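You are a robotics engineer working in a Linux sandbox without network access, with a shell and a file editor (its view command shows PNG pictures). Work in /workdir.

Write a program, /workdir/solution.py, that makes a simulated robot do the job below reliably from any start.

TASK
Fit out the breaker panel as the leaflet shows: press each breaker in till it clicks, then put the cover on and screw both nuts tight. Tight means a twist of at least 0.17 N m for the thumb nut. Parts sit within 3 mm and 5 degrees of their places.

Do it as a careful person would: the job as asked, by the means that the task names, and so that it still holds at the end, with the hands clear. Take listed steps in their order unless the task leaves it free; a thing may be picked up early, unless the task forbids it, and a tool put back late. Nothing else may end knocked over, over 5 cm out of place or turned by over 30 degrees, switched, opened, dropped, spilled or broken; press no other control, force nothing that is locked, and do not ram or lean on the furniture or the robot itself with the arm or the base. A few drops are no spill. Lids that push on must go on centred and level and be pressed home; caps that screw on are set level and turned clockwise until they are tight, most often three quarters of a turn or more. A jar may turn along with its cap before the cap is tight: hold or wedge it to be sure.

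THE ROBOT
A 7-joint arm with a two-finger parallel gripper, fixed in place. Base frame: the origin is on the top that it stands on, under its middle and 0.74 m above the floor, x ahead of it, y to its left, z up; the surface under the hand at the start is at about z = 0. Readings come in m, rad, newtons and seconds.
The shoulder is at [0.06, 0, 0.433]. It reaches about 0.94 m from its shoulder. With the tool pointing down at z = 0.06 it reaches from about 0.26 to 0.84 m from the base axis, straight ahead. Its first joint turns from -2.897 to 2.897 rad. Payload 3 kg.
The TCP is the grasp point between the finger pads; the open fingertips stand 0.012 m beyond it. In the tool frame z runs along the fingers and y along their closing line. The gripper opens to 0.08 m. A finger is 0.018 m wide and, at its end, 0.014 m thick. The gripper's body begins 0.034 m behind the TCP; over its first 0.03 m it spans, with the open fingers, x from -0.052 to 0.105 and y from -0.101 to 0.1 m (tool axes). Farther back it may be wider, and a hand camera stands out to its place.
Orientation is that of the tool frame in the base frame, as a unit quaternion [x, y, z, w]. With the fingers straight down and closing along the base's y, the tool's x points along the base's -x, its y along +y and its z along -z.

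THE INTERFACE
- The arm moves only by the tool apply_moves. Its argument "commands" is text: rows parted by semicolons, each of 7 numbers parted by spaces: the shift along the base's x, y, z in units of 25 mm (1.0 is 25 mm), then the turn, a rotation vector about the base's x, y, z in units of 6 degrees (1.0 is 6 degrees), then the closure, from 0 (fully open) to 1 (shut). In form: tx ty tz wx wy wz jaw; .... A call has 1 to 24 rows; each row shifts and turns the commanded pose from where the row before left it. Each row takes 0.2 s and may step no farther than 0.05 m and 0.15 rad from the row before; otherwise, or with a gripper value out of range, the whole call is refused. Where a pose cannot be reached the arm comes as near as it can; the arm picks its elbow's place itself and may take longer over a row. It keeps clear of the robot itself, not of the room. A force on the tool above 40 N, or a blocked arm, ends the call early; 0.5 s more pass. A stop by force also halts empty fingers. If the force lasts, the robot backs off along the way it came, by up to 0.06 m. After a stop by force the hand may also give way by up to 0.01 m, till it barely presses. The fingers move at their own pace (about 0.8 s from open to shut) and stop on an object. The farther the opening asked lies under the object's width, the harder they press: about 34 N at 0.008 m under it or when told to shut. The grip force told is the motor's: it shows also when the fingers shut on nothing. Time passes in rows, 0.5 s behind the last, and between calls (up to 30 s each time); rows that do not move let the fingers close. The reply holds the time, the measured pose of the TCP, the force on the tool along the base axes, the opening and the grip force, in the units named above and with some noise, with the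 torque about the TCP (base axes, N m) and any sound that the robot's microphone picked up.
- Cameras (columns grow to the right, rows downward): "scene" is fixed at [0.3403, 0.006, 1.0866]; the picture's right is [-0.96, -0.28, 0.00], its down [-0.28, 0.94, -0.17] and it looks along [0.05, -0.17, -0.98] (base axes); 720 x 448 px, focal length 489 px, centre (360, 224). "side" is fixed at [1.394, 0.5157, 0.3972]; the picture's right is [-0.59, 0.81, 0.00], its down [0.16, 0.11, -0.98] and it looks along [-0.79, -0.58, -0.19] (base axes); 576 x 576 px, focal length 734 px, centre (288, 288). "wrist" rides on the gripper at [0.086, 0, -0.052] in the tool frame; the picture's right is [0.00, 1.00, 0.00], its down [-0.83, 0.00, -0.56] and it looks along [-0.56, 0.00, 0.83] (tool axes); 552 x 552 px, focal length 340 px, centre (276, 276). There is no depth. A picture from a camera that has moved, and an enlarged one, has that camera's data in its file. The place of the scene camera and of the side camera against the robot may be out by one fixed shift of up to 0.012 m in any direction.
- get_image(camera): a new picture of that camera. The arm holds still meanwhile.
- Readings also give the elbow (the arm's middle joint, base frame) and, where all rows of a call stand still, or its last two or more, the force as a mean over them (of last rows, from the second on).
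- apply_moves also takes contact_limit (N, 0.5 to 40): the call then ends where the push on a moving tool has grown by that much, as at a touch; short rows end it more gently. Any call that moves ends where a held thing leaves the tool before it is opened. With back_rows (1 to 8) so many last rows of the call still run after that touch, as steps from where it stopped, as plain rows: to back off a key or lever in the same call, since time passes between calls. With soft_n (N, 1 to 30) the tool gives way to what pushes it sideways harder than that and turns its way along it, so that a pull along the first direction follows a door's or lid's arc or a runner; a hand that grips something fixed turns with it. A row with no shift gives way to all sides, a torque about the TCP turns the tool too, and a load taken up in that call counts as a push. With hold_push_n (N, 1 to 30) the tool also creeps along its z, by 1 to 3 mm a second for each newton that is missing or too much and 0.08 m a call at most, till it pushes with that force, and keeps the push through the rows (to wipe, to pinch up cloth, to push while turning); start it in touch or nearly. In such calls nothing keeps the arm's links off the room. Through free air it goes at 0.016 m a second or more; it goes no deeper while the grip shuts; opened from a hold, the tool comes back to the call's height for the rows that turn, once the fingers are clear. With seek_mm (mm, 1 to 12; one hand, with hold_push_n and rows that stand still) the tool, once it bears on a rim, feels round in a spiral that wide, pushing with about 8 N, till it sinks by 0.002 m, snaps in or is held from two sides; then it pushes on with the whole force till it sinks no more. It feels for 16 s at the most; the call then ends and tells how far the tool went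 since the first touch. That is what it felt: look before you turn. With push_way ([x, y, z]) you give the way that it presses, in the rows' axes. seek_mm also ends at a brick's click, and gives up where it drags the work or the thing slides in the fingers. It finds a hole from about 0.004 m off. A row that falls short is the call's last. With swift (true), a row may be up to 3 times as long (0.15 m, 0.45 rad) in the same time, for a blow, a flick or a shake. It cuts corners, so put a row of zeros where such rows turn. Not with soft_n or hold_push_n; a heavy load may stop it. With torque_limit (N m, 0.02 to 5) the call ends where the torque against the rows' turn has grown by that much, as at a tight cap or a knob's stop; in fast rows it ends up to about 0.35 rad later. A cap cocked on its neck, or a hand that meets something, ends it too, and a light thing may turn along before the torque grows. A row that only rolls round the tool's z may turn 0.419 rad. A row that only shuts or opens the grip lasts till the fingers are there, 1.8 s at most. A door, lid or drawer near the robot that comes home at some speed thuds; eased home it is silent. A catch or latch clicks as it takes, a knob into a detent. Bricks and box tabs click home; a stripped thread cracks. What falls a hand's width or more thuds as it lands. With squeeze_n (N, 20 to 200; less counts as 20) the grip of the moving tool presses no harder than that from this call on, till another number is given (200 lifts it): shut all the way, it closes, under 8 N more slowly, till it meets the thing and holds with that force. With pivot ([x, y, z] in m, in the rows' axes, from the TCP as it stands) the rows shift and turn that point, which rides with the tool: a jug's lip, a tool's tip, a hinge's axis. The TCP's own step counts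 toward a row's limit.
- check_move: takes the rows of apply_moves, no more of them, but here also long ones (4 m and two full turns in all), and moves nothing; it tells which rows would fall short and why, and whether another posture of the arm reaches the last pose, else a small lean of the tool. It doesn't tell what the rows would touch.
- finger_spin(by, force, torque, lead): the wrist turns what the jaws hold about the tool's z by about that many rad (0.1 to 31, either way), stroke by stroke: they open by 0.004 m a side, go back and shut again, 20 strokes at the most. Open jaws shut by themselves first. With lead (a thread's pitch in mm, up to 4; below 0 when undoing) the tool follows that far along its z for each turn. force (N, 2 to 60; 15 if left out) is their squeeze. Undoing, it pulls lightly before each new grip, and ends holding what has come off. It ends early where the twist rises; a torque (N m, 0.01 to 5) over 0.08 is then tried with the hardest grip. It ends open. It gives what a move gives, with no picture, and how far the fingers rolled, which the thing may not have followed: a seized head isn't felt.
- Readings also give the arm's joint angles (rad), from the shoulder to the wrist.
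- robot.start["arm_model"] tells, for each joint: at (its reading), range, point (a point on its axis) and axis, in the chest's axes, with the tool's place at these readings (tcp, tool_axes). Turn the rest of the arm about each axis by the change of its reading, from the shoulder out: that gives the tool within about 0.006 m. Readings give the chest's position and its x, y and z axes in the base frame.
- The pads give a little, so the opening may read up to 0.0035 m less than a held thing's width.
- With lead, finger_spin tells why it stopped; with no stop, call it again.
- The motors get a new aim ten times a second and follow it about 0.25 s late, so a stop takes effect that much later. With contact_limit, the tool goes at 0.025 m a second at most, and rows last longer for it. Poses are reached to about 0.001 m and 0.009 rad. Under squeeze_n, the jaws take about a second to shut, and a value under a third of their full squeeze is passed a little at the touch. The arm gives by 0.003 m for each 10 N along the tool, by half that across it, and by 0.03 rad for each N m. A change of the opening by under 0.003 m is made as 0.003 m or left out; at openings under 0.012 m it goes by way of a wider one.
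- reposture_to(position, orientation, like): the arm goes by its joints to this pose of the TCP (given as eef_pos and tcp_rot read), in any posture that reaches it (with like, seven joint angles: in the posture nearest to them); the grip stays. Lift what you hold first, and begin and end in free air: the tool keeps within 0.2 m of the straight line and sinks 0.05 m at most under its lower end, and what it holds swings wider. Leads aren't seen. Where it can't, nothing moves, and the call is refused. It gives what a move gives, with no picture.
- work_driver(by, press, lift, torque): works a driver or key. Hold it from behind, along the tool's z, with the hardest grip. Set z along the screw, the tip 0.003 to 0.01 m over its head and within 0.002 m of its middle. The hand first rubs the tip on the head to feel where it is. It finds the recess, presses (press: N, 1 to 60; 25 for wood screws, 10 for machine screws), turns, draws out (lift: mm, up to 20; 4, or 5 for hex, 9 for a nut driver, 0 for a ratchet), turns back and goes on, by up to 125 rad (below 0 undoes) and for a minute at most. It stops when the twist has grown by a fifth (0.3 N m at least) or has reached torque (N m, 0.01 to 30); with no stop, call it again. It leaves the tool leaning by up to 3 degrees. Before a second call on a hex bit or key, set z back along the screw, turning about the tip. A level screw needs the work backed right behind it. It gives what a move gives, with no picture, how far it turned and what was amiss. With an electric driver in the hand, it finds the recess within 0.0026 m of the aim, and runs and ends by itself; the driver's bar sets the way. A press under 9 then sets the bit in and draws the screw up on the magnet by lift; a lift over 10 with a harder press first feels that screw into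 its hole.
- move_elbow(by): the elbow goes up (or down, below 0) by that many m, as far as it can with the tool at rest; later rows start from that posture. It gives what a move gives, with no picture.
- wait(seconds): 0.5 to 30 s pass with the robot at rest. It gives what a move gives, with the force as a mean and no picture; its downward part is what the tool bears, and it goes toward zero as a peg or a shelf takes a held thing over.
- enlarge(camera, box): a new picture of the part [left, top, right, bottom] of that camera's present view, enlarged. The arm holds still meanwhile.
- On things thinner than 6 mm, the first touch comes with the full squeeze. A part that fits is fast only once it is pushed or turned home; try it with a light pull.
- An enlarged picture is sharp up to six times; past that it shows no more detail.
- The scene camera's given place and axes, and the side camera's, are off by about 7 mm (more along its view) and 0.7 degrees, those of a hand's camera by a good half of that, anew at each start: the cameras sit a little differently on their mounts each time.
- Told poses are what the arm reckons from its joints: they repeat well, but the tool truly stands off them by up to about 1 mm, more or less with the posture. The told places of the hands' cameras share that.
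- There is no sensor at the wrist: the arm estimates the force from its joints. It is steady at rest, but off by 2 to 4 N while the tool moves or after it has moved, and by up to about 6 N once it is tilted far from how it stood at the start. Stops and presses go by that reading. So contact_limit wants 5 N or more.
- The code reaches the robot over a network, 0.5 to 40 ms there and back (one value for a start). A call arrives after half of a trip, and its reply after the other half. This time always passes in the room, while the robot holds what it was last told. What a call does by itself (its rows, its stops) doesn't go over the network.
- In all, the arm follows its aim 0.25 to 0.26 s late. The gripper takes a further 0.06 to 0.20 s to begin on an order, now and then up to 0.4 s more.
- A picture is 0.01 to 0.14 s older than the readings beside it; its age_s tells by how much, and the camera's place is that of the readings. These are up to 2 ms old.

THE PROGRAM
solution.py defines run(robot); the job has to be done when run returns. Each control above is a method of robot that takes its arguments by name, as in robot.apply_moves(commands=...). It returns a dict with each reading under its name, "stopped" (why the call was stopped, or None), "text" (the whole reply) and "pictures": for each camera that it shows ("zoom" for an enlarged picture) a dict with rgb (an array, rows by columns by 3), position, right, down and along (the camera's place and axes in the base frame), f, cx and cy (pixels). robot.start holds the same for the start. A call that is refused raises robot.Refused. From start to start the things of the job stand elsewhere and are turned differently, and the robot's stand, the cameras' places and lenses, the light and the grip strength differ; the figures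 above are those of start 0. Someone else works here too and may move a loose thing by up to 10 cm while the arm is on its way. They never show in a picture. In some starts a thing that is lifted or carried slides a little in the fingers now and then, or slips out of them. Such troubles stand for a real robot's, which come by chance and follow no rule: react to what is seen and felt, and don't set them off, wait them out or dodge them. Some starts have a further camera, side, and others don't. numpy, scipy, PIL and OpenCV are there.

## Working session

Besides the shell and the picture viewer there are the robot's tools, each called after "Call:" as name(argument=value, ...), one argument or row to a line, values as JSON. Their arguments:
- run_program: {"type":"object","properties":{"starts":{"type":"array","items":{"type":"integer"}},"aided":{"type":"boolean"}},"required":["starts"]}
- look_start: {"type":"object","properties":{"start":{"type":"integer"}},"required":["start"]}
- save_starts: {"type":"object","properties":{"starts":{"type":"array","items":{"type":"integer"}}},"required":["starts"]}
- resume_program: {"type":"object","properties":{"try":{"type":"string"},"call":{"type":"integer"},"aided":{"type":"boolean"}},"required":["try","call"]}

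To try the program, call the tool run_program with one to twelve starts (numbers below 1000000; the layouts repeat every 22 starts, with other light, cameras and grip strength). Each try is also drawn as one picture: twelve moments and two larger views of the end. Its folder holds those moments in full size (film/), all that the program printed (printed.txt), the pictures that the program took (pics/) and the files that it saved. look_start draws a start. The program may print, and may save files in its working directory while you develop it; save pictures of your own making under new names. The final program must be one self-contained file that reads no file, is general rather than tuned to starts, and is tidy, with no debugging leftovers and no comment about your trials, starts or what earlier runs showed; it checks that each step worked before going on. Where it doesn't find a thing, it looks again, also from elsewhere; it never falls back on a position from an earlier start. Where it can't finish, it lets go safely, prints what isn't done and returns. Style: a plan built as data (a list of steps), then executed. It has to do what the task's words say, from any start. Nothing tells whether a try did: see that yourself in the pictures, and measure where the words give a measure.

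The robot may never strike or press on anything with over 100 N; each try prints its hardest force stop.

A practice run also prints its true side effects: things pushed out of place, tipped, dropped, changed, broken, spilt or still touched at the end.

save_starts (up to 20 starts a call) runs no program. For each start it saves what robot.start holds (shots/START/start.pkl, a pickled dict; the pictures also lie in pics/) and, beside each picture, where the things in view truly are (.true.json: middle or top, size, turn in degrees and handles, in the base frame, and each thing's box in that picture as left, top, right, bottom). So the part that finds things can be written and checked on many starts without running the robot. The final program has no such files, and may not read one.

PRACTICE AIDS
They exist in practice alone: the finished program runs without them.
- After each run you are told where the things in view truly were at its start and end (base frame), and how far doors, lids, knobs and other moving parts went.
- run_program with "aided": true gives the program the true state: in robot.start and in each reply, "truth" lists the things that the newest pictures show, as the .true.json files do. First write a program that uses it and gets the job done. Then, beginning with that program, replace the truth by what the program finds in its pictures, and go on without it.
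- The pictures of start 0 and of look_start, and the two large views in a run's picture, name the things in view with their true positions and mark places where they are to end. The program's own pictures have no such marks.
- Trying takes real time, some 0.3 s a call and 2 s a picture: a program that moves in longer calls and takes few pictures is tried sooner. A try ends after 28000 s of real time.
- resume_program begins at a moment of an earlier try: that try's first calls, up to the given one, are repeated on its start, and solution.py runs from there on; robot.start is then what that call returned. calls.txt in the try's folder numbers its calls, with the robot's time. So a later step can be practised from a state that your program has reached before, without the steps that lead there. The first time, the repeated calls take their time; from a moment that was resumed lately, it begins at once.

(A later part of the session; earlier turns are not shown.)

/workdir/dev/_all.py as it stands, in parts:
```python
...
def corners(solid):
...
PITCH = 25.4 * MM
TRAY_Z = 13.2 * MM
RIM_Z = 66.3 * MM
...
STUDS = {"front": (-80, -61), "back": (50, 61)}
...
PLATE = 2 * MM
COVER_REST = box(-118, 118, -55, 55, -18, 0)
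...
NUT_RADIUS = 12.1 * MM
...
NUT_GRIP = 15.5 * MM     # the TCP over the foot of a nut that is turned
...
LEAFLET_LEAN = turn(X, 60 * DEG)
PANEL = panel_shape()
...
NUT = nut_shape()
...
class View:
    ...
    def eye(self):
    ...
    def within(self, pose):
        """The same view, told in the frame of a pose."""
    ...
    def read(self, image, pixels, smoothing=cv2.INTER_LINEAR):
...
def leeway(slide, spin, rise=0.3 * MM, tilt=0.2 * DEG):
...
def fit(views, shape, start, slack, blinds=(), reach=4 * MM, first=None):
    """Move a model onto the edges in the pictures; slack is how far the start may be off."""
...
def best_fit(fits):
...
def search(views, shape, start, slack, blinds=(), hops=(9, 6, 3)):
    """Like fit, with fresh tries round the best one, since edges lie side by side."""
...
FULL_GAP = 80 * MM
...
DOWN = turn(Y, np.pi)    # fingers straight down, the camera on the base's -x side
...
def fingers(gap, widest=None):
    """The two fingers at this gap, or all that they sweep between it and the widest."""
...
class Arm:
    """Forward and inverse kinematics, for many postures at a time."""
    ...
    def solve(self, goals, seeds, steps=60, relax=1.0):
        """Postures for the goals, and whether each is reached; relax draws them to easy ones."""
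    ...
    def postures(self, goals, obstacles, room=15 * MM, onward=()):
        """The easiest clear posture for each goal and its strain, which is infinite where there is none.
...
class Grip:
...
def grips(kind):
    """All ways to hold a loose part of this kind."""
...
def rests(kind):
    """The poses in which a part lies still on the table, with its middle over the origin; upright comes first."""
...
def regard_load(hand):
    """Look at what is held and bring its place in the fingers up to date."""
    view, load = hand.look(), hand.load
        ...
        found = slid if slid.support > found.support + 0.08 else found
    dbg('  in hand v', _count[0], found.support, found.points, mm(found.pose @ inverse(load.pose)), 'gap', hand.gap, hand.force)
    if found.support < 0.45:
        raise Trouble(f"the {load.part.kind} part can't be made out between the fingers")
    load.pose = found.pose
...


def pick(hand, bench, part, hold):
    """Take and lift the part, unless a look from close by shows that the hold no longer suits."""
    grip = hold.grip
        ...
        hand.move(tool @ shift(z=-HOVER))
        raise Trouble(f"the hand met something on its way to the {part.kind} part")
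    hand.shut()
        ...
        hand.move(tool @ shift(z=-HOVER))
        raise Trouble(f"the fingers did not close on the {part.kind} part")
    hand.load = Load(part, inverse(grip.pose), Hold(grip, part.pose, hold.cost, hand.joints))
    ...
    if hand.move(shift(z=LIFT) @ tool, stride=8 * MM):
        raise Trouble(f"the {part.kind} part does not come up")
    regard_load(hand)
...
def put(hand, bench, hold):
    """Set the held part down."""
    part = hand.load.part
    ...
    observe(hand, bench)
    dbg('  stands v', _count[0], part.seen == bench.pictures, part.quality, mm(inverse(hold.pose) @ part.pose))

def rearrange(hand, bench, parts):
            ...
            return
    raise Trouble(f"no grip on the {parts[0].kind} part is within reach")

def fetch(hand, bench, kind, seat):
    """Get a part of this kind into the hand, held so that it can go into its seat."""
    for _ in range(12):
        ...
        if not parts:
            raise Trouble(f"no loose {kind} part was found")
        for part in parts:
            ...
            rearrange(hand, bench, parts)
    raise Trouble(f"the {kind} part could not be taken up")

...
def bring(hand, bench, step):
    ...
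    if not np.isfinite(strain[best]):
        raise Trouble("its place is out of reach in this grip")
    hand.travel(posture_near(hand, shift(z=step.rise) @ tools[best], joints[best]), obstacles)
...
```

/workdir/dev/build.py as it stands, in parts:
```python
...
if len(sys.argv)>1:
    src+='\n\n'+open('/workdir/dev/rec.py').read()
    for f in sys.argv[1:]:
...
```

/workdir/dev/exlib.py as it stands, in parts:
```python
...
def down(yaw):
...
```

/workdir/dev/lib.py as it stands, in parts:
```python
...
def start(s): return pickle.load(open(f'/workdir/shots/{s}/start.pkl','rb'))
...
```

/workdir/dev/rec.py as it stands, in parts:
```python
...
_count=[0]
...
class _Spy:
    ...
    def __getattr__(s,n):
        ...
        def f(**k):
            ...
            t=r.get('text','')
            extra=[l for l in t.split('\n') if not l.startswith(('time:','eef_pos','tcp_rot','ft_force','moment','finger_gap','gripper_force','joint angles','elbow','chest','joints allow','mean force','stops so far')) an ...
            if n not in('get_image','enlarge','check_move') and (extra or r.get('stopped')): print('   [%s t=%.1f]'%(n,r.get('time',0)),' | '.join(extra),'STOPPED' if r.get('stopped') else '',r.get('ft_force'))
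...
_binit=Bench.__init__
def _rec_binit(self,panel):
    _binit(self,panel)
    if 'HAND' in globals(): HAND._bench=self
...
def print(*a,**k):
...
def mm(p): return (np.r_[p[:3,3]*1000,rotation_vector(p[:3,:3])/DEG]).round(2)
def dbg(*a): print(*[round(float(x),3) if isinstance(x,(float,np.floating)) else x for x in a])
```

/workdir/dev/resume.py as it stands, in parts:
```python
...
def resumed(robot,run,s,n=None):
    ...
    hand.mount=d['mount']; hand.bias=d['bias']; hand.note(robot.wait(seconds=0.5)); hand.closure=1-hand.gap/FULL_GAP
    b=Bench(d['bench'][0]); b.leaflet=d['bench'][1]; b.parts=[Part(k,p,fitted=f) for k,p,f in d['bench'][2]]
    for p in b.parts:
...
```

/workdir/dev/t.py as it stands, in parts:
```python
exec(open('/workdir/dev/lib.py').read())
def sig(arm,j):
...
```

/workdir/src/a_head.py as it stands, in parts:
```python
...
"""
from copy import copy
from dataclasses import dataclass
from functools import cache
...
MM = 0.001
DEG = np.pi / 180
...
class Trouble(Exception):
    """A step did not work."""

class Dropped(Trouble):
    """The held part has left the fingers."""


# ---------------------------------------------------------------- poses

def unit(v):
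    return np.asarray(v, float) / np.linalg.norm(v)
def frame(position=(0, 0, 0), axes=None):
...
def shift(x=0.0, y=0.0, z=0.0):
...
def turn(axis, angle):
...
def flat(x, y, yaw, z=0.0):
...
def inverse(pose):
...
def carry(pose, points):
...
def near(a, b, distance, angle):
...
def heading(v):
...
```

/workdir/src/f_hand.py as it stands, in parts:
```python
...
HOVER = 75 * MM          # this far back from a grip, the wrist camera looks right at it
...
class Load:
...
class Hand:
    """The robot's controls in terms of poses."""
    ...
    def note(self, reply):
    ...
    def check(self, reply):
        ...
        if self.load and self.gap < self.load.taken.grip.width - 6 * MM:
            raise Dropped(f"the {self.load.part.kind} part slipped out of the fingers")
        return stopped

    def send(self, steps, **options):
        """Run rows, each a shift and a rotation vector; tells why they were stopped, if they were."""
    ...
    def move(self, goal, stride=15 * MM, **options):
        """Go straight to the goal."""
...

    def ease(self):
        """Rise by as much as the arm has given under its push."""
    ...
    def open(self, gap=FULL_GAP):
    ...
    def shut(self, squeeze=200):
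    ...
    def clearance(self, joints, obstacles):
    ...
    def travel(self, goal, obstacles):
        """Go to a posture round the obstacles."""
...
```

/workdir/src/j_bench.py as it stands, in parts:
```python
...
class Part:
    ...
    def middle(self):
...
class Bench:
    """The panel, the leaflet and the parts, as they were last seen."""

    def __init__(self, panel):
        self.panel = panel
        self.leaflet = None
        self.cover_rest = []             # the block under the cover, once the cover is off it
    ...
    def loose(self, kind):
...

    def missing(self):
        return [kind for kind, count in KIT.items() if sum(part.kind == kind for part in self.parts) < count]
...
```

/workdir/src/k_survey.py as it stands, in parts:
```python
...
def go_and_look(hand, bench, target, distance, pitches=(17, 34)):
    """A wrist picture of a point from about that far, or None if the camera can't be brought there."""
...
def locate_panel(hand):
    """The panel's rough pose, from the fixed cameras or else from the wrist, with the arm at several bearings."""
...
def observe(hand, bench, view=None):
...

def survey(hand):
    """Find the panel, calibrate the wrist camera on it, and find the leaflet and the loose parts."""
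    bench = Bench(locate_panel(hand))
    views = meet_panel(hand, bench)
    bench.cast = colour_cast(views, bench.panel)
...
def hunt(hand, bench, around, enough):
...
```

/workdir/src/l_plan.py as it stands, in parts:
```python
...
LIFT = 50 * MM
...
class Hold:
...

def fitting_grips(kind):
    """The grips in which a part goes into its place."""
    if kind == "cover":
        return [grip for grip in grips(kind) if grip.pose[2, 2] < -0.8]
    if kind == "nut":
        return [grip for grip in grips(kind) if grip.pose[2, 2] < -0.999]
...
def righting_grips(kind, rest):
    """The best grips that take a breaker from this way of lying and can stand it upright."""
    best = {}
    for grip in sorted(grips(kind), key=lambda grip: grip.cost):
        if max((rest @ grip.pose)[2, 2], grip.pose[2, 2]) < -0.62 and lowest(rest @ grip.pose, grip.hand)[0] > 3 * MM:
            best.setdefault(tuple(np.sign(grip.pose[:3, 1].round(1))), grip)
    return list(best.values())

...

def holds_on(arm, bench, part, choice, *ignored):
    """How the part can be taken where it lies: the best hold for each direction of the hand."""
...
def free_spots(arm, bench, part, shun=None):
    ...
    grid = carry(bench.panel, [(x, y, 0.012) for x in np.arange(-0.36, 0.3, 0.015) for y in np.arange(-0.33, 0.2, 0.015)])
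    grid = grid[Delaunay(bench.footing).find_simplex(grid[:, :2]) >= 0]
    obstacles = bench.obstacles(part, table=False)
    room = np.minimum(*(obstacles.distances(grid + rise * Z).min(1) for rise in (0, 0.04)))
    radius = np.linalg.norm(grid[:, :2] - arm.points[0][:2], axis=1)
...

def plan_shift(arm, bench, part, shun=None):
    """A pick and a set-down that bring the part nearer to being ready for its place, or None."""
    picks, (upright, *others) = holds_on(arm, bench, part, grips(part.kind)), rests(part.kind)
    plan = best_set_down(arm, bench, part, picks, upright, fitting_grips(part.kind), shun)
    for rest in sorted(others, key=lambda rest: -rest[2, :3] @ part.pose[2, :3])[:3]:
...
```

```bash
cd /workdir; cp -r src /workdir/dev/src_v021; python3 - <<'EOF'
import re
def sub(f,a,b,n=1):
    s=open('src/'+f).read(); assert s.count(a)>=1,(f,a); open('src/'+f,'w').write(s.replace(a,b) if n==0 else s.replace(a,b,n))
sub('a_head.py','''class Dropped(Trouble):
    """The held part has left the fingers."""
''','''class Dropped(Trouble):
    """A part has fallen, from about the pose that it still has."""

    def __init__(self, part):
        super().__init__(f"the {part.kind} part has fallen")
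        self.part = part
''')
sub('a_head.py','from copy import copy\n','from contextlib import suppress\nfrom copy import copy\n')
sub('f_hand.py','''            raise Dropped(f"the {self.load.part.kind} part slipped out of the fingers")
''','''            load, self.load = self.load, None
            load.part.pose = self.pose @ load.pose
            raise Dropped(load.part)
''')
sub('f_hand.py','''    def ease(self):''','''    def lower(self, goal, stride):
        """Go to the goal or till something is touched; tells how high over the goal the tool then is."""
        for _ in range(3):
            before = self.pose
            if not self.move(goal, stride, contact_limit=6) or near(self.pose, before, 2 * MM, 1) or near(self.pose, goal, 4 * MM, 1):
                break
        return self.pose[2, 3] - goal[2, 3]

    def ease(self):''')
sub('j_bench.py','''    def __init__(self, panel):
        self.panel = panel
''','''    def __init__(self):
        self.panel = np.eye(4)
''')
sub('j_bench.py','''    def missing(self):''','''    def fitted_in(self, seat):
        return next((part for part in self.parts if part.fitted and near(part.pose, self.panel @ seat, 10 * MM, np.pi)), None)

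    def missing(self):''')
sub('k_survey.py','''def survey(hand):
    """Find the panel, calibrate the wrist camera on it, and find the leaflet and the loose parts."""
    bench = Bench(locate_panel(hand))
''','''def survey(hand, bench):
    """Find the panel, calibrate the wrist camera on it, and find the leaflet and the loose parts."""
    bench.panel = locate_panel(hand)
''')
sub('k_survey.py','''[:, :2])
    return bench
''','''[:, :2])
    dbg('missing', bench.missing())
''')
sub('l_plan.py','''        return [grip for grip in grips(kind) if grip.pose[2, 2] < -0.8]
''','''        return [hold.grip for hold in one_for_each_direction(Hold(grip, np.eye(4), grip.cost) for grip in grips(kind))
                if hold.tool[2, 2] < -0.8]
''')
sub('l_plan.py','''def fitting_grips(kind):''','''def one_for_each_direction(holds):
    best = {}
    for hold in sorted(holds, key=lambda hold: hold.cost):
        best.setdefault((hold.grip.width, *hold.grip.pose[:3, 1:3].round(2).flat), hold)
    return list(best.values())


def fitting_grips(kind):''')
sub('l_plan.py','''    best = {}
    for hold in with_room(holds, bench.obstacles(part, *ignored, table=False), level):
        best.setdefault((hold.grip.width, *hold.grip.pose[:3, 1:3].round(2).flat), hold)
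    return in_reach(arm, list(best.values()), bench.obstacles(part, *ignored))
''','''    holds = with_room(holds, bench.obstacles(part, table=False), level)
    return in_reach(arm, one_for_each_direction(holds), bench.obstacles(part))


def grips_for_seat(arm, bench, kind, seat):
    """The fitting grips in which the arm reaches this seat, dearer the more awkward they are there."""
    if kind == "nut":
        return fitting_grips(kind)
    obstacles = bench.obstacles(*bench.loose(kind))
    holds = [Hold(grip, bench.panel @ seat, grip.cost) for grip in fitting_grips(kind)]
    holds = [hold for hold in holds if obstacles.clearance(hold.tool, hold.grip.hand)[0] > 1.5 * MM]
    return [Grip(hold.grip.pose, hold.grip.width, hold.cost) for hold in in_reach(arm, holds, obstacles)]
''')
sub('l_plan.py','def holds_on(arm, bench, part, choice, *ignored):','def holds_on(arm, bench, part, choice):')
sub('l_plan.py','''def plan_shift(arm, bench, part, shun=None):
    """A pick and a set-down that bring the part nearer to being ready for its place, or None."""''','''def plan_shift(arm, bench, part, onward, shun=None):
    """A pick and a set-down that bring the part nearer to being taken in one of the onward grips, or None."""''')
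sub('l_plan.py','upright, fitting_grips(part.kind), shun)','upright, onward, shun)')
EOF
cat > src/m_carry.py <<'EOF'
# ---------------------------------------------------------------- taking and setting down

def posture_near(hand, tool, joints):
    return hand.arm.solve(tool, joints, 30, 0)[0][0]


def regard_load(hand):
    """Look at what is held and bring its place in the fingers up to date."""
    view, load = hand.look(), hand.load
    views, shape = [view.within(hand.pose)], load.part.shape
    # The flat cover tells little of its tilt, so that is kept unless the cover has clearly slid.
    deep, tilt = (0.6 * MM, 0.4 * DEG) if load.part.kind == "cover" else (5 * MM, 2 * DEG)
    found = fit(views, shape, load.pose, np.array([4 * MM, 1 * MM, deep, tilt, tilt, 1.5 * DEG]), reach=1.7 * MM)
    if found.support < 0.85:
        slack = np.array([8 * MM, 1 * MM, 8 * MM, 1.5 * DEG, 8 * DEG, 1.5 * DEG])
        slid = best_fit(fit(views, shape, shift(x * MM, 0, z * MM) @ turn(Y, angle * DEG) @ load.pose, slack, reach=3 * MM)
                        for x, z in ((0, 0), (0, 4), (0, 8), (0, -3), (4, 1), (-4, 1)) for angle in (-16, -7, 0, 7, 16))
        dbg('  slid?', found.support, slid.support, mm(slid.pose @ inverse(load.pose))) if slid.support > found.support + 0.08 else None
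        found = slid if slid.support > found.support + 0.08 else found
    dbg('  in hand v', _count[0], found.support, found.points, mm(found.pose @ inverse(load.pose)), 'gap', hand.gap, hand.force)
    if found.support < 0.45:
        raise Trouble(f"the {load.part.kind} part can't be made out between the fingers")
    load.pose = found.pose
    return view


def pick(hand, bench, part, hold):
    """Take and lift the part, unless a look from close by shows that the hold no longer suits."""
    grip = hold.grip
    dbg('pick', part.kind, 'w', grip.width, 'lean', np.arccos(min(1, -hold.tool[2, 2])) / DEG, 'cost', hold.cost, 'at', part.middle)
    hand.open(grip.opening)
    hand.travel(posture_near(hand, hold.tool @ shift(z=-HOVER), hold.joints), bench.obstacles())
    observe(hand, bench)
    dbg('  hover v', _count[0], part.seen == bench.pictures, part.quality, mm(inverse(hold.pose) @ part.pose))
    if part.seen < bench.pictures:
        look_again(hand, bench, part)
        return False
    tool = part.pose @ grip.pose
    if not near(part.pose, hold.pose, 4 * MM, 5 * DEG) or bench.obstacles(part, table=False).clearance(tool, grip.hand)[0] < 0:
        return False
    hand.move(tool @ shift(z=-HOVER))
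    if hand.move(tool, 5 * MM, contact_limit=10):
        hand.move(tool @ shift(z=-HOVER))
        raise Trouble(f"the hand met something on its way to the {part.kind} part")
    hand.shut()
    dbg('  shut', hand.gap, hand.reply['gripper_force'], hand.force, mm(inverse(tool) @ hand.pose))
    if abs(hand.gap + 1 * MM - grip.width) > 3 * MM:
        hand.open(grip.opening)
        hand.move(tool @ shift(z=-HOVER))
        raise Trouble(f"the fingers did not close on the {part.kind} part")
    hand.load = Load(part, inverse(grip.pose), Hold(grip, part.pose, hold.cost, hand.joints))
    if part.kind == "cover" and not bench.cover_rest:
        bench.cover_rest = [(part.pose, [COVER_REST])]
    if hand.move(shift(z=LIFT) @ tool, stride=8 * MM):
        raise Trouble(f"the {part.kind} part does not come up")
    regard_load(hand)
    return True


def let_go(hand):
    load = hand.load
    hand.ease()
    load.part.pose = hand.pose @ load.pose
    hand.open(load.taken.grip.opening)


def put(hand, bench, hold):
    """Set the held part down."""
    part = hand.load.part
    hand.travel(posture_near(hand, shift(z=LIFT) @ hold.tool, hold.joints), bench.obstacles(part))
    with suppress(Trouble):
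        regard_load(hand)
    tool = hold.pose @ inverse(hand.load.pose)
    hand.move(shift(z=LIFT) @ tool)
    if hand.lower(shift(z=5 * MM) @ tool, 4 * MM) > 6 * MM:
        raise Trouble(f"something is in the way of setting the {part.kind} part down")
    hand.move(shift(z=-2.5 * MM) @ tool, 1.5 * MM, contact_limit=5)
    dbg('  put', (hand.pose - tool)[:3, 3] / MM, hand.force)
    let_go(hand)
    part.pose = hold.pose
    hand.move(hand.pose @ shift(z=-HOVER))
    observe(hand, bench)
    dbg('  stands v', _count[0], part.seen == bench.pictures, part.quality, mm(inverse(hold.pose) @ part.pose))


def put_back(hand, bench):
    """Set the held part on a free spot if it can stand there in this grip, or else where it came from."""
    part, taken = hand.load.part, hand.load.taken
    plan = part.kind != "cover" and best_set_down(hand.arm, bench, part, [taken], rests(part.kind)[0], fitting_grips(part.kind))
    put(hand, bench, plan[1] if plan else taken)


def rearrange(hand, bench, parts, onward):
    """Bring one of the parts nearer to being taken in an onward grip, or else move a neighbour out of its way."""
    neighbours = [(other, fitting_grips(other.kind), part.middle) for part in parts for other in bench.parts
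                  if other is not part and not other.fitted and np.linalg.norm(other.middle - part.middle) < 0.15]
    neighbours.sort(key=lambda entry: np.linalg.norm(entry[0].middle - entry[2]))
    for part, choice, shun in [(part, onward, None) for part in parts] + neighbours:
        plan = part.kind != "cover" and plan_shift(hand.arm, bench, part, choice, shun)
        if plan:
            if pick(hand, bench, part, plan[0]):
                put(hand, bench, plan[1])
            return
    look_again(hand, bench, parts[0])
    raise Trouble(f"no grip on the {parts[0].kind} part is within reach")


def fetch(hand, bench, kind, seat):
    """Get a part of this kind into the hand, held so that it can go into its seat."""
    choice, place = grips_for_seat(hand.arm, bench, kind, seat), carry(bench.panel, seat[:3, 3])
    dbg('grips for seat', [round(grip.cost, 2) for grip in choice[:6]], len(choice))
    if not choice:
        raise Trouble("its place is out of reach")
    for _ in range(12):
        hunt(hand, bench, place, lambda: bench.loose(kind))
        parts = sorted(bench.loose(kind), key=lambda part: np.linalg.norm(part.middle - place))
        if not parts:
            raise Trouble(f"no loose {kind} part was found")
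        for part in parts:
            holds = holds_on(hand.arm, bench, part, choice) if part.pose[2, 2] > 0.9 else []
            if holds:
                if pick(hand, bench, part, holds[0]):
                    return part
                break
        else:
            rearrange(hand, bench, parts, choice)
    raise Trouble(f"the {kind} part could not be taken up")


EOF
cat > src/n_fit.py <<'EOF'
# ---------------------------------------------------------------- fitting the parts

TWIST = 0.32      # N m asked of a thumb nut; it counts as tight from about half of that


def go_over(hand, bench, seats, held, rise):
    """Bring the tool, which holds a part at that pose, over the seat that suits the arm best; gives that seat."""
    obstacles = bench.obstacles(hand.load and hand.load.part)
    tools = np.array([bench.panel @ seat @ inverse(held) for seat in seats])
    joints, strain = hand.arm.postures(tools, obstacles, onward=[shift(z=rise) @ tools])
    best = np.argmin(strain + 0.2 * np.abs(joints[:, 6] - hand.joints[6]))
    if not np.isfinite(strain[best]):
        raise Trouble("its place is out of reach in this grip")
    hand.travel(posture_near(hand, shift(z=rise) @ tools[best], joints[best]), obstacles)
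    return seats[best]


def line_up(hand, bench, seat, rise):
    """Bring the held part over its seat, by a fresh picture of it and the panel; gives the tool's pose at the seat."""
    view, part = regard_load(hand), hand.load.part
    blinds = [*bench.blinds(part)[2:], (hand.pose @ hand.load.pose, part.shape.solids)]
    found = search([view], PANEL, bench.panel, leeway(1.5 * MM, 0.3 * DEG, 1 * MM), blinds, (2,))
    dbg('  panel', found.support, found.points, mm(inverse(bench.panel) @ found.pose))
    if found.support > 0.8 and found.points > 150:
        bench.panel = found.pose
    tool = bench.panel @ seat @ inverse(hand.load.pose)
    if hand.lower(shift(z=rise) @ tool, 5 * MM) > 3 * MM:
        raise Trouble(f"the {part.kind} part met something over its place")
    return tool


def height_over(hand, tool):
    return hand.pose[2, 3] - tool[2, 3]


def confirm(hand, bench, part, seat):
    """Rise with open fingers and make sure, from there or from farther off, that the part sits in its place."""
    goal, outline = bench.panel @ seat, corners([np.min(part.shape.hull, (0, 1)), np.max(part.shape.hull, (0, 1))])
    slack = leeway(3 * MM, 1e-3, 5 * MM) if part.kind == "nut" else leeway(3 * MM, 3 * DEG, 5 * MM, 3 * DEG)
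    part.pose, part.fitted = goal, True
    hand.move(shift(z=HOVER) @ hand.pose, contact_limit=10)
    for look in (hand.look, lambda: go_and_look(hand, bench, part.middle, 0.2) or hand.look()):
        found = search([look()], part.shape, goal, slack, bench.blinds(part), (4,))
        dbg('after', part.kind, 'v', _count[0], found.support, found.points, mm(inverse(goal) @ found.pose))
        if found.support > 0.5 and np.linalg.norm(carry(found.pose, outline) - carry(goal, outline), axis=1).max() < 3 * MM:
            return
    part.pose, part.fitted = found.pose, False
    raise Trouble("it does not sit in its place")


def press_in(hand, bench, seat):
    """Lower the held breaker beside its neighbour and press it onto its stab; tells whether it clicked."""
    clicks = hand.clicks
    tool = line_up(hand, bench, seat @ shift(1.2 * MM * (seat[0, 3] < 3 * PITCH)), 80 * MM)
    if hand.lower(shift(z=16 * MM) @ tool, 5 * MM) > 3 * MM:
        return False
    tool = line_up(hand, bench, seat, 13 * MM)
    hand.move(shift(z=-1 * MM) @ tool, 3 * MM, contact_limit=8)
    dbg('  touch', height_over(hand, tool) / MM, hand.force)
    for _ in range(14):
        if hand.clicks > clicks or height_over(hand, tool) > 4 * MM and hand.force[2] > 10:
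            break
        if hand.send([np.r_[-1.5 * MM * Z, 0, 0, 0], np.zeros(6)]):
            break
    dbg('  pressed', hand.clicks > clicks, height_over(hand, tool) / MM, hand.force)
    return hand.clicks > clicks


def fit_breaker(hand, bench, colour, seat):
    if bench.fitted_in(seat):
        return
    part = fetch(hand, bench, colour, seat)
    go_over(hand, bench, [seat], hand.load.pose, 95 * MM)
    for aside in (0, 0.6 * MM, -0.6 * MM):
        if press_in(hand, bench, seat @ shift(aside)):
            let_go(hand)
            return confirm(hand, bench, part, seat)
        hand.move(shift(z=80 * MM) @ bench.panel @ seat @ inverse(hand.load.pose), 8 * MM)
    raise Trouble("the breaker did not click in")


def fit_cover(hand, bench, seat):
    """Lower the cover over the studs and the breakers onto the rim, a little to one side wherever it catches."""
    if bench.fitted_in(seat):
        return
    part = fetch(hand, bench, "cover", seat)
    go_over(hand, bench, [seat], hand.load.pose, 50 * MM)
    line_up(hand, bench, seat, 26 * MM)
    for x, y in ((0, 0), (0, 0), (0, 1), (1, 0), (-1, 0), (0, -1), (1, 1), (-1, 1), (1, -1), (-1, -1)):
        tool = line_up(hand, bench, seat @ shift(x * MM, y * MM), 17 * MM)
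        hand.move(shift(z=8 * MM) @ tool, 1 * MM, contact_limit=5)
        dbg('  lowered', x, y, height_over(hand, tool) / MM, hand.force)
        if height_over(hand, tool) < 9.7 * MM:
            hand.lower(shift(z=-2 * MM) @ tool, 1.5 * MM)
            dbg('  laid', height_over(hand, tool) / MM, hand.force)
            if height_over(hand, tool) < 3 * MM:
                let_go(hand)
                return confirm(hand, bench, part, seat)
        hand.move(shift(z=20 * MM - height_over(hand, tool)) @ hand.pose, 3 * MM)
    raise Trouble("the cover did not come down onto the rim")


def all_round(seat):
    return [seat @ turn(Z, yaw * DEG) for yaw in range(0, 360, 30)]


def start_nut(hand, bench, seat):
    """Set a nut on the tip of its stud, and keep hold of it."""
    nut = fetch(hand, bench, "nut", seat)
    seat = go_over(hand, bench, all_round(seat), hand.load.pose, 50 * MM)
    line_up(hand, bench, seat, 20 * MM)
    for _ in range(3):
        tool = line_up(hand, bench, seat, 15 * MM)
        hand.move(shift(z=-2 * MM) @ tool, 1.5 * MM, contact_limit=5)
        dbg('  nut touch', height_over(hand, tool) / MM, hand.force, mm(inverse(tool) @ hand.pose))
        if height_over(hand, tool) > 9 * MM:
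            hand.send([np.zeros(6)] * 3, hold_push_n=6, seek_mm=3)
            dbg('  nut sought', height_over(hand, tool) / MM, hand.force, mm(inverse(tool) @ hand.pose))
        if height_over(hand, tool) < 9 * MM:
            nut.pose, nut.fitted, hand.load = bench.panel @ seat, True, None
            return nut
        hand.move(shift(z=10 * MM) @ hand.pose, 3 * MM)
    raise Trouble("the nut does not go onto its stud")


def spin(hand, **options):
    """Turn a nut clockwise; tells whether its twist rose to the torque asked."""
    stopped = hand.note(hand.robot.finger_spin(lead=1, **options))
    hand.closure = 1 - hand.gap / FULL_GAP
    return "twist" in (stopped or "")


def close_in(hand, stud):
    """Set the open fingers square round the nut on a stud; gives the nut's height on it, or None if it isn't seen."""
    height = np.clip(height_over(hand, stud) - NUT_GRIP, 0, 5 * MM)
    found = search([hand.look()], NUT, stud @ shift(z=height), leeway(1 * MM, 1e-3, 6 * MM), (), (3,))
    dbg('  nut at', _count[0], found.support, mm(inverse(stud) @ found.pose))
    if found.support < 0.6 or np.linalg.norm((found.pose - stud)[:2, 3]) > 3 * MM:
        return None
    hand.lower(flat(*found.pose[:2, 3], heading(-hand.pose[:3, 0]), found.pose[2, 3] + NUT_GRIP) @ DOWN, 4 * MM)
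    return found.pose[2, 3] - stud[2, 3]


def fit_nut(hand, bench, seat):
    """Run a nut down its stud and twist it tight."""
    nut = bench.fitted_in(seat)
    if nut:
        hand.open(2 * NUT_RADIUS + 12 * MM)
        go_over(hand, bench, all_round(seat), inverse(shift(z=NUT_GRIP) @ DOWN), 55 * MM)
        if close_in(hand, bench.panel @ seat) is None:
            raise Dropped(nut)
    nut = nut or start_nut(hand, bench, seat)
    for _ in range(9):
        stiff = spin(hand, by=12, force=20, torque=0.1)
        height = close_in(hand, bench.panel @ seat)
        if height is None:
            raise Trouble("the nut is not seen on its stud")
        if (stiff or height < 0.8 * MM) and spin(hand, by=3, force=60, torque=TWIST):
            if height > 1.5 * MM:
                raise Trouble("the nut jams before it is down")
            return confirm(hand, bench, nut, seat)
    raise Trouble("the nut does not get tight")


EOF
cat > src/z_run.py <<'EOF'
# ---------------------------------------------------------------- the plan

@dataclass
class Step:
    name: str
    action: callable
    details: tuple = ()


def slots(*numbers):
    """The seat of a breaker in these slots, in the panel's frame."""
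    return shift((np.mean(numbers) - 4.5) * PITCH, 0, TRAY_Z)


def stud_foot(side):
    return shift(*np.array(STUDS[side]) * MM, RIM_Z + PLATE)


PLAN = [
    Step("finding the panel and the parts", survey),
    Step("the red breaker in slots 1 and 2", fit_breaker, ("red", slots(1, 2))),
    Step("the green breaker in slot 3", fit_breaker, ("green", slots(3))),
    Step("the blue breaker in slot 4", fit_breaker, ("blue", slots(4))),
    Step("the green breaker in slot 5", fit_breaker, ("green", slots(5))),
    Step("the yellow breaker in slots 6 and 7", fit_breaker, ("yellow", slots(6, 7))),
    Step("the blue breaker in slot 8", fit_breaker, ("blue", slots(8))),
    Step("the cover", fit_cover, (shift(z=RIM_Z),)),
    Step("the front nut", fit_nut, (stud_foot("front"),)),
    Step("the back nut", fit_nut, (stud_foot("back"),)),
]
ATTEMPTS = 8      # for each step


def withdraw(hand, bench):
    """Rise clear of the panel and the parts."""
    hand.send([np.zeros(6)])
    if hand.pose[2, 3] < bench.level + 0.13:
        hand.move(shift(z=min(0.1, bench.level + 0.17 - hand.pose[2, 3])) @ hand.pose, 5 * MM, contact_limit=12)


def recover(hand, bench, trouble):
    """Get clear, put down what is held, and look for what has fallen."""
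    fallen = trouble.part if isinstance(trouble, Dropped) else None
    if fallen in bench.parts:
        bench.parts.remove(fallen)
    withdraw(hand, bench)
    if hand.load:
        put_back(hand, bench)
    if fallen:
        hunt(hand, bench, fallen.middle * [1, 1, 0], lambda: fallen.kind not in bench.missing())


def carry_out(hand, bench, step):
    """Do one step, starting it afresh after each trouble; tells whether it is done."""
    trouble = None
    for _ in range(ATTEMPTS):
        try:
            if trouble:
                recover(hand, bench, trouble)
            step.action(hand, bench, *step.details)
            return True
        except Exception as error:
            print(f"Trouble with {step.name}: {error}.")
            dbg('!', __import__('traceback').format_exc()) if not isinstance(error, Trouble) else None
            trouble = error
    return False


def leave(hand, bench):
    """Leave nothing in the fingers, and the hand clear of the work."""
    with suppress(Exception):
        recover(hand, bench, None)
    with suppress(Exception):
        if hand.load:
            hand.lower(shift(z=-hand.pose[2, 3]) @ hand.pose, 2 * MM)
            let_go(hand)
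    with suppress(Exception):
        withdraw(hand, bench)


def run(robot):
    hand, bench, to_do = Hand(robot), Bench(), list(PLAN)
    while to_do and carry_out(hand, bench, to_do[0]):
        to_do.pop(0)
    leave(hand, bench)
    print(f"Not done: {', '.join(step.name for step in to_do)}." if to_do else "Done: the panel is fitted out.")
EOF
python3 - <<'EOF'
def sub(f,a,b):
    s=open(f).read(); assert a in s,(f,a); open(f,'w').write(s.replace(a,b))
sub('dev/rec.py','''def _rec_binit(self,panel):
    _binit(self,panel)''','''def _rec_binit(self):
    _binit(self)''')
sub('dev/lib.py',"b=Bench(d['bench'][0]);","b=Bench(); b.panel=d['bench'][0];")
sub('dev/resume.py',"b=Bench(d['bench'][0]);","b=Bench(); b.panel=d['bench'][0];")
EOF
cat > dev/t_plan.py <<'EOF'
exec(open('/workdir/dev/lib.py').read())
import sys
W=pickle.load(open('dev/worlds.pkl','rb'))
def lean(h): return np.degrees(np.arccos(min(1,-h.tool[2,2])))
for s in map(int,sys.argv[1:]):
    pan,leaf,parts=W[s]; b=Bench(); b.panel=pan; b.leaflet=leaf; b.parts=[Part(k,p) for k,p in parts]; arm=Arm(start(s))
    b.footing+=[p.middle[:2] for p in b.parts]+list(carry(pan,corners(PANEL.hull[4]))[:,:2])
    print('start',s,'leaflet',mm(inverse(pan)@leaf@inverse(LEAFLET_LEAN))[[0,1,5]])
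    for step in PLAN[1:]:
        kind=step.details[0] if len(step.details)==2 else 'cover' if step.action is fit_cover else 'nut'; seat=step.details[-1]
        L=b.loose(kind)
        if not L: continue
        t0=time.time(); choice=grips_for_seat(arm,b,kind,seat)
        part=L[0]; txt='%-6s %s (%.2f,%.2f) r%.2f up%s:'%(kind,[round(float(g.cost),1) for g in choice[:2]],*carry(inverse(pan),part.middle)[:2],np.linalg.norm(part.middle[:2]-[.06,0]),'xyz'[np.abs(part.pose[2,:3]).argmax()])
        for _ in range(4):
            up=part.pose[2,2]>.9
            H=holds_on(arm,b,part,choice) if up else []
            if H: txt+=' FIT c%.1f w%d l%d'%(H[0].cost,H[0].grip.width*1000,lean(H[0])); break
            pl=plan_shift(arm,b,part,choice) if kind!='cover' else None
            if not pl: txt+=' STUCK'; break
            a,c=pl; part.pose=c.pose
            txt+=' [w%d l%d c%.1f -> up%s l%d c%.1f dq%.1f]'%(a.grip.width*1000,lean(a),a.cost,'xyz'[np.abs(part.pose[2,:3]).argmax()],lean(c),c.cost,np.abs(a.joints-c.joints).max())
        part.pose=pan@seat; part.fitted=True
        print('  ',txt,'%.1fs'%(time.time()-t0))
EOF
(python3 dev/t_plan.py 0 1 3 4 5 > /tmp/p1.txt 2>&1 &) ; python3 dev/t_plan.py 8 9 11 13 14 15 > /tmp/p2.txt 2>&1; sleep 20; cat /tmp/p1.txt /tmp/p2.txt
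```

```text
start 0 leaflet [-35.87 173.59  -1.6 ]
   red    [0.0, 0.6] (-0.08,-0.20) r0.39 upx: [w44 l30 c1.5 -> upz l60 c4.8 dq3.2] FIT c0.0 w44 l0 4.7s
   green  [0.0, 0.6] (-0.12,0.11) r0.57 upz: FIT c0.0 w44 l0 0.1s
   blue   [0.0, 0.6] (0.03,-0.20) r0.28 upx: [w65 l0 c0.9 -> upx l0 c2.1 dq0.2] [w65 l15 c1.0 -> upx l15 c1.9 dq0.0] [w65 l15 c1.0 -> upx l15 c1.9 dq0.0] [w65 l15 c1.0 -> upx l15 c1.9 dq0.0] 13.6s
   green  [0.0, 0.7] (-0.34,-0.11) r0.65 upx: [w44 l20 c2.0 -> upz l70 c4.5 dq3.5] FIT c0.2 w44 l0 4.0s
   yellow [0.1, 0.9] (-0.22,-0.24) r0.51 upx: [w44 l30 c1.3 -> upz l60 c2.6 dq3.0] FIT c0.1 w44 l0 6.1s
   blue   [0.2, 0.8] (-0.33,0.18) r0.78 upx: STUCK 0.4s
   cover  [0.1, 0.1] (0.23,0.01) r0.31 upz: FIT c1.6 w40 l9 1.1s
   nut    [0.0, 0.2] (-0.23,0.03) r0.61 upz: FIT c0.3 w24 l0 0.3s
   nut    [0.0, 0.2] (-0.24,-0.15) r0.55 upz: FIT c0.3 w24 l0 0.3s
start 1 leaflet [  1.42 177.48   0.23]
   red    [0.0, 0.6] (-0.31,-0.01) r0.85 upx: STUCK 0.8s
   green  [0.0, 0.6] (-0.09,0.11) r0.70 upx: [w76 l14 c2.1 -> upx l15 c6.3 dq0.5] [w44 l19 c1.6 -> upz l70 c5.7 dq2.0] FIT c0.0 w44 l0 3.7s
   blue   [0.0, 0.6] (-0.04,-0.24) r0.55 upx: [w44 l30 c2.0 -> upz l60 c2.9 dq3.9] FIT c0.0 w44 l0 4.6s
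   yellow [0.0, 0.6] (-0.20,-0.01) r0.75 upx: [w65 l0 c1.0 -> upx l0 c1.6 dq1.0] [w44 l19 c1.3 -> upz l70 c2.7 dq1.9] FIT c0.2 w44 l0 9.1s
   blue   [0.0, 0.6] (-0.28,-0.21) r0.79 upx: [w76 l14 c1.7 -> upx l15 c2.2 dq1.0] [w44 l20 c1.6 -> upz l70 c2.6 dq2.6] FIT c0.0 w44 l0 8.7s
   cover  [0.1, 0.1] (0.20,-0.11) r0.34 upz: FIT c1.5 w40 l9 0.6s
   nut    [0.0, 0.2] (-0.14,-0.03) r0.68 upz: STUCK 0.1s
   nut    [0.0, 0.2] (-0.17,-0.12) r0.69 upz: FIT c0.3 w24 l0 0.2s
start 3 leaflet [-13.36 165.64  -0.87]
   red    [0.0, 0.6] (-0.32,0.04) r0.65 upx: [w44 l20 c1.3 -> upz l70 c4.7 dq2.5] FIT c0.0 w44 l0 1.6s
   green  [0.0, 0.7] (-0.14,-0.16) r0.40 upx: [w44 l30 c1.5 -> upz l60 c4.0 dq3.6] FIT c0.0 w44 l0 2.7s
   blue   [0.0, 0.8] (-0.19,-0.01) r0.51 upx: [w44 l30 c1.4 -> upx l29 c3.1 dq0.3] [w44 l29 c1.4 -> upz l60 c3.9 dq3.2] FIT c0.0 w44 l0 6.5s
   green  [0.1, 0.9] (-0.09,-0.28) r0.33 upx: [w44 l30 c1.6 -> upz l60 c3.5 dq3.2] FIT c0.2 w44 l0 4.2s
   yellow [0.3, 0.8] (0.06,-0.20) r0.20 upx: [w65 l44 c1.0 -> upx l45 c2.0 dq0.5] [w76 l29 c1.7 -> upz l60 c3.6 dq3.0] FIT c0.5 w44 l0 7.5s
   blue   [0.3, 0.6] (-0.32,-0.10) r0.59 upx: [w44 l19 c1.6 -> upz l70 c2.7 dq2.6] FIT c0.3 w44 l0 3.8s
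   cover  [0.1, 0.1] (0.25,0.00) r0.30 upz: FIT c1.7 w40 l9 0.5s
   nut    [0.0, 0.2] (-0.21,0.09) r0.59 upz: FIT c0.3 w24 l0 0.1s
   nut    [0.0, 0.2] (-0.26,-0.25) r0.51 upz: FIT c0.3 w24 l0 0.3s
start 4 leaflet [ 81.94 120.98 -11.12]
   red    [0.0, 0.5] (-0.24,-0.01) r0.72 upx: [w44 l20 c1.3 -> upz l70 c4.4 dq2.0] FIT c0.1 w44 l0 3.3s
   green  [0.0, 0.5] (-0.21,0.11) r0.74 upx: [w44 l9 c1.5 -> upx l9 c4.4 dq1.4] [w44 l20 c1.6 -> upz l70 c4.2 dq3.0] FIT c0.1 w44 l0 6.1s
   blue   [0.0, 0.5] (-0.09,-0.22) r0.55 upx: [w44 l20 c1.6 -> upz l70 c3.4 dq2.0] FIT c0.3 w44 l0 3.0s
   green  [0.0, 0.5] (-0.28,-0.18) r0.74 upx: [w65 l14 c1.0 -> upx l14 c2.0 dq0.9] [w44 l29 c1.4 -> upz l60 c2.9 dq2.4] FIT c0.0 w44 l0 6.5s
   yellow [0.0, 0.5] (-0.16,-0.12) r0.62 upx: [w65 l14 c0.9 -> upx l15 c1.3 dq0.5] [w44 l20 c1.4 -> upz l70 c2.2 dq1.7] FIT c0.0 w44 l0 9.6s
   blue   [0.0, 0.5] (-0.31,0.14) r0.84 upx: [w76 l29 c3.5 -> upx l30 c4.3 dq2.3] [w44 l29 c1.4 -> upz l60 c2.3 dq2.3] FIT c0.0 w44 l0 6.4s
   cover  [0.1, 0.1] (0.27,-0.11) r0.21 upz: FIT c0.1 w12 l10 0.5s
   nut    [0.0, 0.2] (0.01,-0.17) r0.45 upz: FIT c0.3 w24 l0 0.1s
   nut    [0.0, 0.2] (-0.28,-0.28) r0.74 upz: FIT c0.3 w24 l0 0.2s
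start 5 leaflet [-49.37 158.05  -5.05]
   red    [0.0, 0.6] (-0.30,-0.04) r0.74 upx: [w44 l20 c1.4 -> upz l70 c2.6 dq1.4] FIT c0.0 w44 l0 3.0s
   green  [0.0, 0.6] (0.04,-0.11) r0.40 upz: FIT c0.0 w44 l0 0.1s
   blue   [0.0, 0.6] (-0.30,-0.15) r0.72 upx: [w44 l20 c2.2 -> upz l70 c3.4 dq1.4] FIT c0.0 w44 l0 2.6s
   green  [0.0, 0.5] (-0.25,-0.29) r0.65 upx: [w44 l20 c1.6 -> upz l70 c2.8 dq2.8] FIT c0.0 w44 l0 2.3s
   yellow [0.0, 0.5] (-0.17,-0.08) r0.61 upx: [w44 l30 c1.6 -> upz l60 c2.8 dq2.5] FIT c0.0 w44 l0 2.9s
   blue   [0.0, 0.6] (-0.33,0.10) r0.82 upx: [w65 l14 c1.5 -> upx l15 c2.7 dq1.1] [w44 l20 c1.8 -> upz l70 c2.8 dq1.5] FIT c0.0 w44 l0 6.9s
   cover  [0.1, 0.1] (0.22,-0.08) r0.25 upz: FIT c0.4 w12 l29 0.7s
   nut    [0.0, 0.2] (-0.10,0.10) r0.62 upz: [w24 l20 c1.6 -> upz l20 c2.4 dq0.9] FIT c0.3 w24 l0 6.5s
   nut    [0.0, 0.2] (-0.12,-0.17) r0.53 upz: FIT c0.3 w24 l0 0.2s
start 8 leaflet [-76.23 178.28   1.25]
   red    [0.0, 0.6] (-0.32,-0.01) r0.77 upz: FIT c0.0 w44 l0 0.1s
   green  [0.0, 0.6] (-0.15,0.10) r0.66 upx: [w65 l14 c1.0 -> upx l15 c1.8 dq1.1] [w44 l29 c1.4 -> upz l60 c2.4 dq3.0] FIT c0.2 w44 l0 6.1s
   blue   [0.0, 0.6] (-0.32,0.10) r0.81 upx: [w52 l29 c2.7 -> upx l30 c3.9 dq1.8] [w65 l15 c1.0 -> upx l15 c1.3 dq0.0] [w65 l15 c1.0 -> upx l15 c1.3 dq0.0] [w65 l15 c1.0 -> upx l15 c1.3 dq0.0] 14.1s
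   green  [0.0, 0.5] (-0.32,-0.17) r0.73 upx: [w65 l0 c0.9 -> upx l0 c1.7 dq1.4] [w44 l30 c1.4 -> upz l60 c2.5 dq3.5] FIT c0.0 w44 l0 8.6s
   yellow [0.0, 0.5] (-0.18,-0.21) r0.59 upx: [w44 l30 c2.2 -> upz l60 c3.2 dq1.6] FIT c0.0 w44 l0 6.4s
   blue   [0.0, 0.6] (-0.19,-0.06) r0.62 upx: [w65 l15 c1.0 -> upx l15 c1.2 dq0.2] [w44 l29 c1.5 -> upz l60 c2.6 dq1.1] FIT c0.3 w44 l0 8.4s
   cover  [0.1, 0.1] (0.26,-0.08) r0.23 upz: FIT c0.4 w12 l29 1.4s
   nut    [0.0, 0.2] (-0.25,0.02) r0.71 upz: FIT c0.3 w24 l0 0.4s
   nut    [0.0, 0.2] (0.09,0.12) r0.49 upz: [w24 l20 c1.2 -> upz l20 c2.0 dq0.8] FIT c0.3 w24 l0 7.3s
start 9 leaflet [ 82.27 160.53   2.96]
   red    [0.0, 0.6] (-0.22,0.15) r0.77 upx: [w65 l14 c1.0 -> upx l15 c4.8 dq1.0] [w44 l30 c1.9 -> upz l60 c6.3 dq2.4] FIT c0.0 w44 l0 5.8s
   green  [0.0, 0.6] (-0.06,0.11) r0.61 upz: [w44 l0 c2.0 -> upz l0 c5.2 dq0.7] FIT c0.0 w44 l0 2.7s
   blue   [0.0, 0.6] (-0.19,-0.05) r0.67 upx: [w44 l20 c1.7 -> upz l70 c5.3 dq1.9] FIT c0.0 w44 l0 2.8s
   green  [0.0, 0.5] (-0.31,-0.15) r0.76 upx: [w65 l0 c1.1 -> upx l0 c3.5 dq1.8] [w44 l29 c1.4 -> upz l60 c3.6 dq1.9] FIT c0.0 w44 l0 7.4s
   yellow [0.0, 0.5] (-0.09,-0.21) r0.54 upx: [w44 l19 c1.4 -> upz l70 c3.6 dq3.6] FIT c0.0 w44 l0 4.3s
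   blue   [0.0, 0.5] (0.03,-0.14) r0.43 upx: [w65 l0 c1.2 -> upx l0 c2.8 dq0.9] [w65 l15 c1.0 -> upx l15 c2.1 dq0.0] [w65 l15 c1.0 -> upx l15 c2.1 dq0.0] [w65 l15 c1.0 -> upx l15 c2.1 dq0.0] 10.6s
   cover  [0.1, 0.1] (0.21,-0.06) r0.30 upz: FIT c1.5 w40 l9 0.5s
   nut    [0.0, 0.2] (0.07,-0.23) r0.38 upz: FIT c0.3 w24 l0 0.3s
start 11 leaflet [  4.98 165.5   -2.38]
   red    [0.0, 0.6] (-0.19,-0.15) r0.45 upx: [w65 l15 c0.8 -> upx l15 c3.3 dq0.5] [w44 l29 c1.4 -> upz l60 c4.7 dq2.9] FIT c0.0 w44 l0 5.8s
   green  [0.1, 1.0] (-0.26,0.08) r0.60 upx: [w65 l14 c1.1 -> upx l15 c4.2 dq0.5] [w44 l20 c1.7 -> upz l70 c5.2 dq1.4] FIT c0.1 w44 l0 4.4s
   blue   [0.2, 0.8] (-0.23,-0.03) r0.52 upx: [w65 l15 c1.0 -> upx l15 c2.4 dq0.3] [w44 l29 c1.4 -> upz l60 c3.4 dq2.1] FIT c0.2 w44 l0 7.0s
   green  [0.4, 0.7] (-0.35,-0.10) r0.61 upx: [w44 l30 c1.4 -> upz l60 c2.2 dq1.9] FIT c0.4 w44 l0 3.9s
   yellow [0.7, 0.7] (-0.06,-0.18) r0.31 upx: [w65 l14 c1.4 -> upx l15 c1.7 dq0.7] [w44 l29 c1.3 -> upz l60 c2.1 dq2.2] FIT c0.7 w44 l0 7.4s
   blue   [0.8, 1.0] (-0.28,-0.25) r0.53 upx: [w44 l30 c1.4 -> upz l60 c2.3 dq2.3] FIT c1.0 w44 l0 4.3s
   cover  [0.2, 0.2] (0.27,-0.04) r0.20 upz: FIT c2.9 w40 l29 0.5s
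   nut    [0.0, 0.2] (-0.16,0.10) r0.53 upz: [w24 l10 c0.7 -> upz l9 c1.2 dq0.3] FIT c0.3 w24 l0 7.0s
   nut    [0.0, 0.2] (0.13,0.11) r0.37 upz: [w24 l10 c1.0 -> upz l9 c1.7 dq1.1] FIT c0.3 w24 l0 6.6s
start 13 leaflet [-18.71 172.76   0.2 ]
   red    [0.0, 0.6] (-0.23,-0.01) r0.55 upx: [w65 l15 c0.9 -> upx l14 c3.7 dq0.2] [w65 l14 c0.8 -> upx l14 c3.5 dq0.0] [w65 l14 c0.8 -> upx l14 c3.5 dq0.0] [w65 l14 c0.8 -> upx l14 c3.5 dq0.0] 11.1s
   green  [0.0, 0.7] (-0.26,-0.16) r0.52 upx: [w65 l15 c1.0 -> upx l15 c2.1 dq0.1] [w65 l15 c1.0 -> upx l15 c2.0 dq0.0] [w65 l15 c1.0 -> upx l15 c2.0 dq0.0] [w65 l15 c1.0 -> upx l15 c2.0 dq0.0] 12.3s
   blue   [0.0, 0.8] (-0.15,0.12) r0.57 upx: STUCK 0.2s
   green  [0.1, 0.9] (-0.35,-0.04) r0.64 upx: [w44 l30 c1.4 -> upz l60 c2.3 dq2.6] FIT c0.1 w44 l0 3.8s
   yellow [0.2, 0.8] (-0.10,-0.25) r0.35 upx: [w44 l20 c2.0 -> upz l70 c3.0 dq2.0] FIT c0.3 w44 l0 3.6s
   blue   [0.3, 0.7] (-0.05,0.12) r0.50 upx: [w76 l15 c1.7 -> upx l15 c2.1 dq0.5] [w44 l29 c1.6 -> upz l60 c2.4 dq1.2] FIT c0.3 w44 l0 4.5s
   cover  [0.1, 0.1] (0.24,-0.01) r0.28 upz: FIT c1.6 w40 l9 0.3s
   nut    [0.0, 0.2] (0.06,0.13) r0.46 upz: [w24 l10 c1.3 -> upz l9 c2.0 dq0.7] FIT c0.3 w24 l0 4.7s
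   nut    [0.0, 0.2] (0.03,-0.18) r0.24 upz: FIT c0.3 w24 l0 0.1s
start 14 leaflet [ 40.08 176.15   1.14]
   red    [0.0, 0.6] (-0.30,-0.14) r0.61 upx: [w44 l20 c1.4 -> upz l70 c3.1 dq1.4] FIT c0.0 w44 l0 4.6s
   green  [0.0, 0.6] (-0.33,0.00) r0.68 upx: [w44 l20 c2.4 -> upz l70 c4.3 dq2.0] FIT c0.0 w44 l0 3.2s
   blue   [0.0, 0.6] (-0.13,-0.07) r0.48 upz: FIT c1.0 w44 l0 0.1s
   green  [0.0, 0.7] (-0.24,0.00) r0.61 upx: [w44 l20 c2.5 -> upz l70 c3.5 dq1.4] FIT c0.0 w44 l0 4.0s
   yellow [0.1, 0.9] (0.08,-0.18) r0.24 upx: [w65 l0 c1.2 -> upx l0 c1.5 dq3.8] [w44 l29 c1.3 -> upz l60 c2.1 dq2.4] FIT c0.1 w44 l0 8.7s
   blue   [0.2, 0.9] (-0.28,0.14) r0.71 upx: [w65 l0 c0.9 -> upx l0 c1.5 dq0.7] [w44 l29 c1.7 -> upz l60 c2.6 dq3.9] FIT c0.2 w44 l0 7.8s
   cover  [0.1, 0.1] (0.27,-0.02) r0.28 upz: FIT c1.6 w40 l9 0.5s
   nut    [0.0, 0.2] (-0.02,0.13) r0.53 upz: [w24 l10 c1.8 -> upz l9 c2.4 dq0.6] FIT c0.3 w24 l0 5.1s
   nut    [0.0, 0.2] (-0.16,0.05) r0.57 upz: [w24 l9 c1.0 -> upz l9 c1.5 dq0.3] FIT c0.3 w24 l0 5.1s
start 15 leaflet [-20.86 172.03  -0.2 ]
   red    [0.0, 0.6] (-0.33,0.01) r0.69 upx: [w44 l20 c1.3 -> upz l70 c6.0 dq1.8] FIT c0.0 w44 l0 2.2s
   green  [0.0, 0.6] (-0.21,-0.04) r0.56 upx: [w52 l0 c1.5 -> upx l0 c3.2 dq0.4] [w44 l20 c1.6 -> upz l70 c4.0 dq2.2] FIT c0.0 w44 l0 5.1s
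   blue   [0.0, 0.6] (-0.01,0.12) r0.52 upx: [w76 l15 c1.9 -> upx l14 c3.8 dq0.5] [w44 l29 c1.4 -> upz l60 c3.8 dq1.9] FIT c0.0 w44 l0 5.9s
   green  [0.0, 0.7] (-0.22,0.10) r0.65 upx: [w65 l15 c1.0 -> upx l15 c2.1 dq0.5] [w44 l29 c1.4 -> upz l60 c2.8 dq1.9] FIT c0.0 w44 l0 7.0s
   yellow [0.1, 0.9] (-0.23,-0.18) r0.53 upx: [w44 l30 c1.3 -> upz l60 c2.4 dq2.3] FIT c0.1 w44 l0 3.6s
   blue   [0.2, 0.9] (-0.11,-0.20) r0.41 upx: [w44 l20 c1.7 -> upz l70 c2.6 dq1.8] FIT c0.2 w44 l0 2.3s
   cover  [0.1, 0.1] (0.25,-0.03) r0.27 upz: FIT c1.6 w40 l8 0.3s
   nut    [0.0, 0.2] (0.10,-0.21) r0.21 upz: FIT c0.5 w24 l0 0.1s
   nut    [0.0, 0.2] (-0.00,-0.13) r0.34 upz: [w24 l10 c1.5 -> upz l9 c2.1 dq2.5] FIT c0.3 w24 l0 4.6s
```

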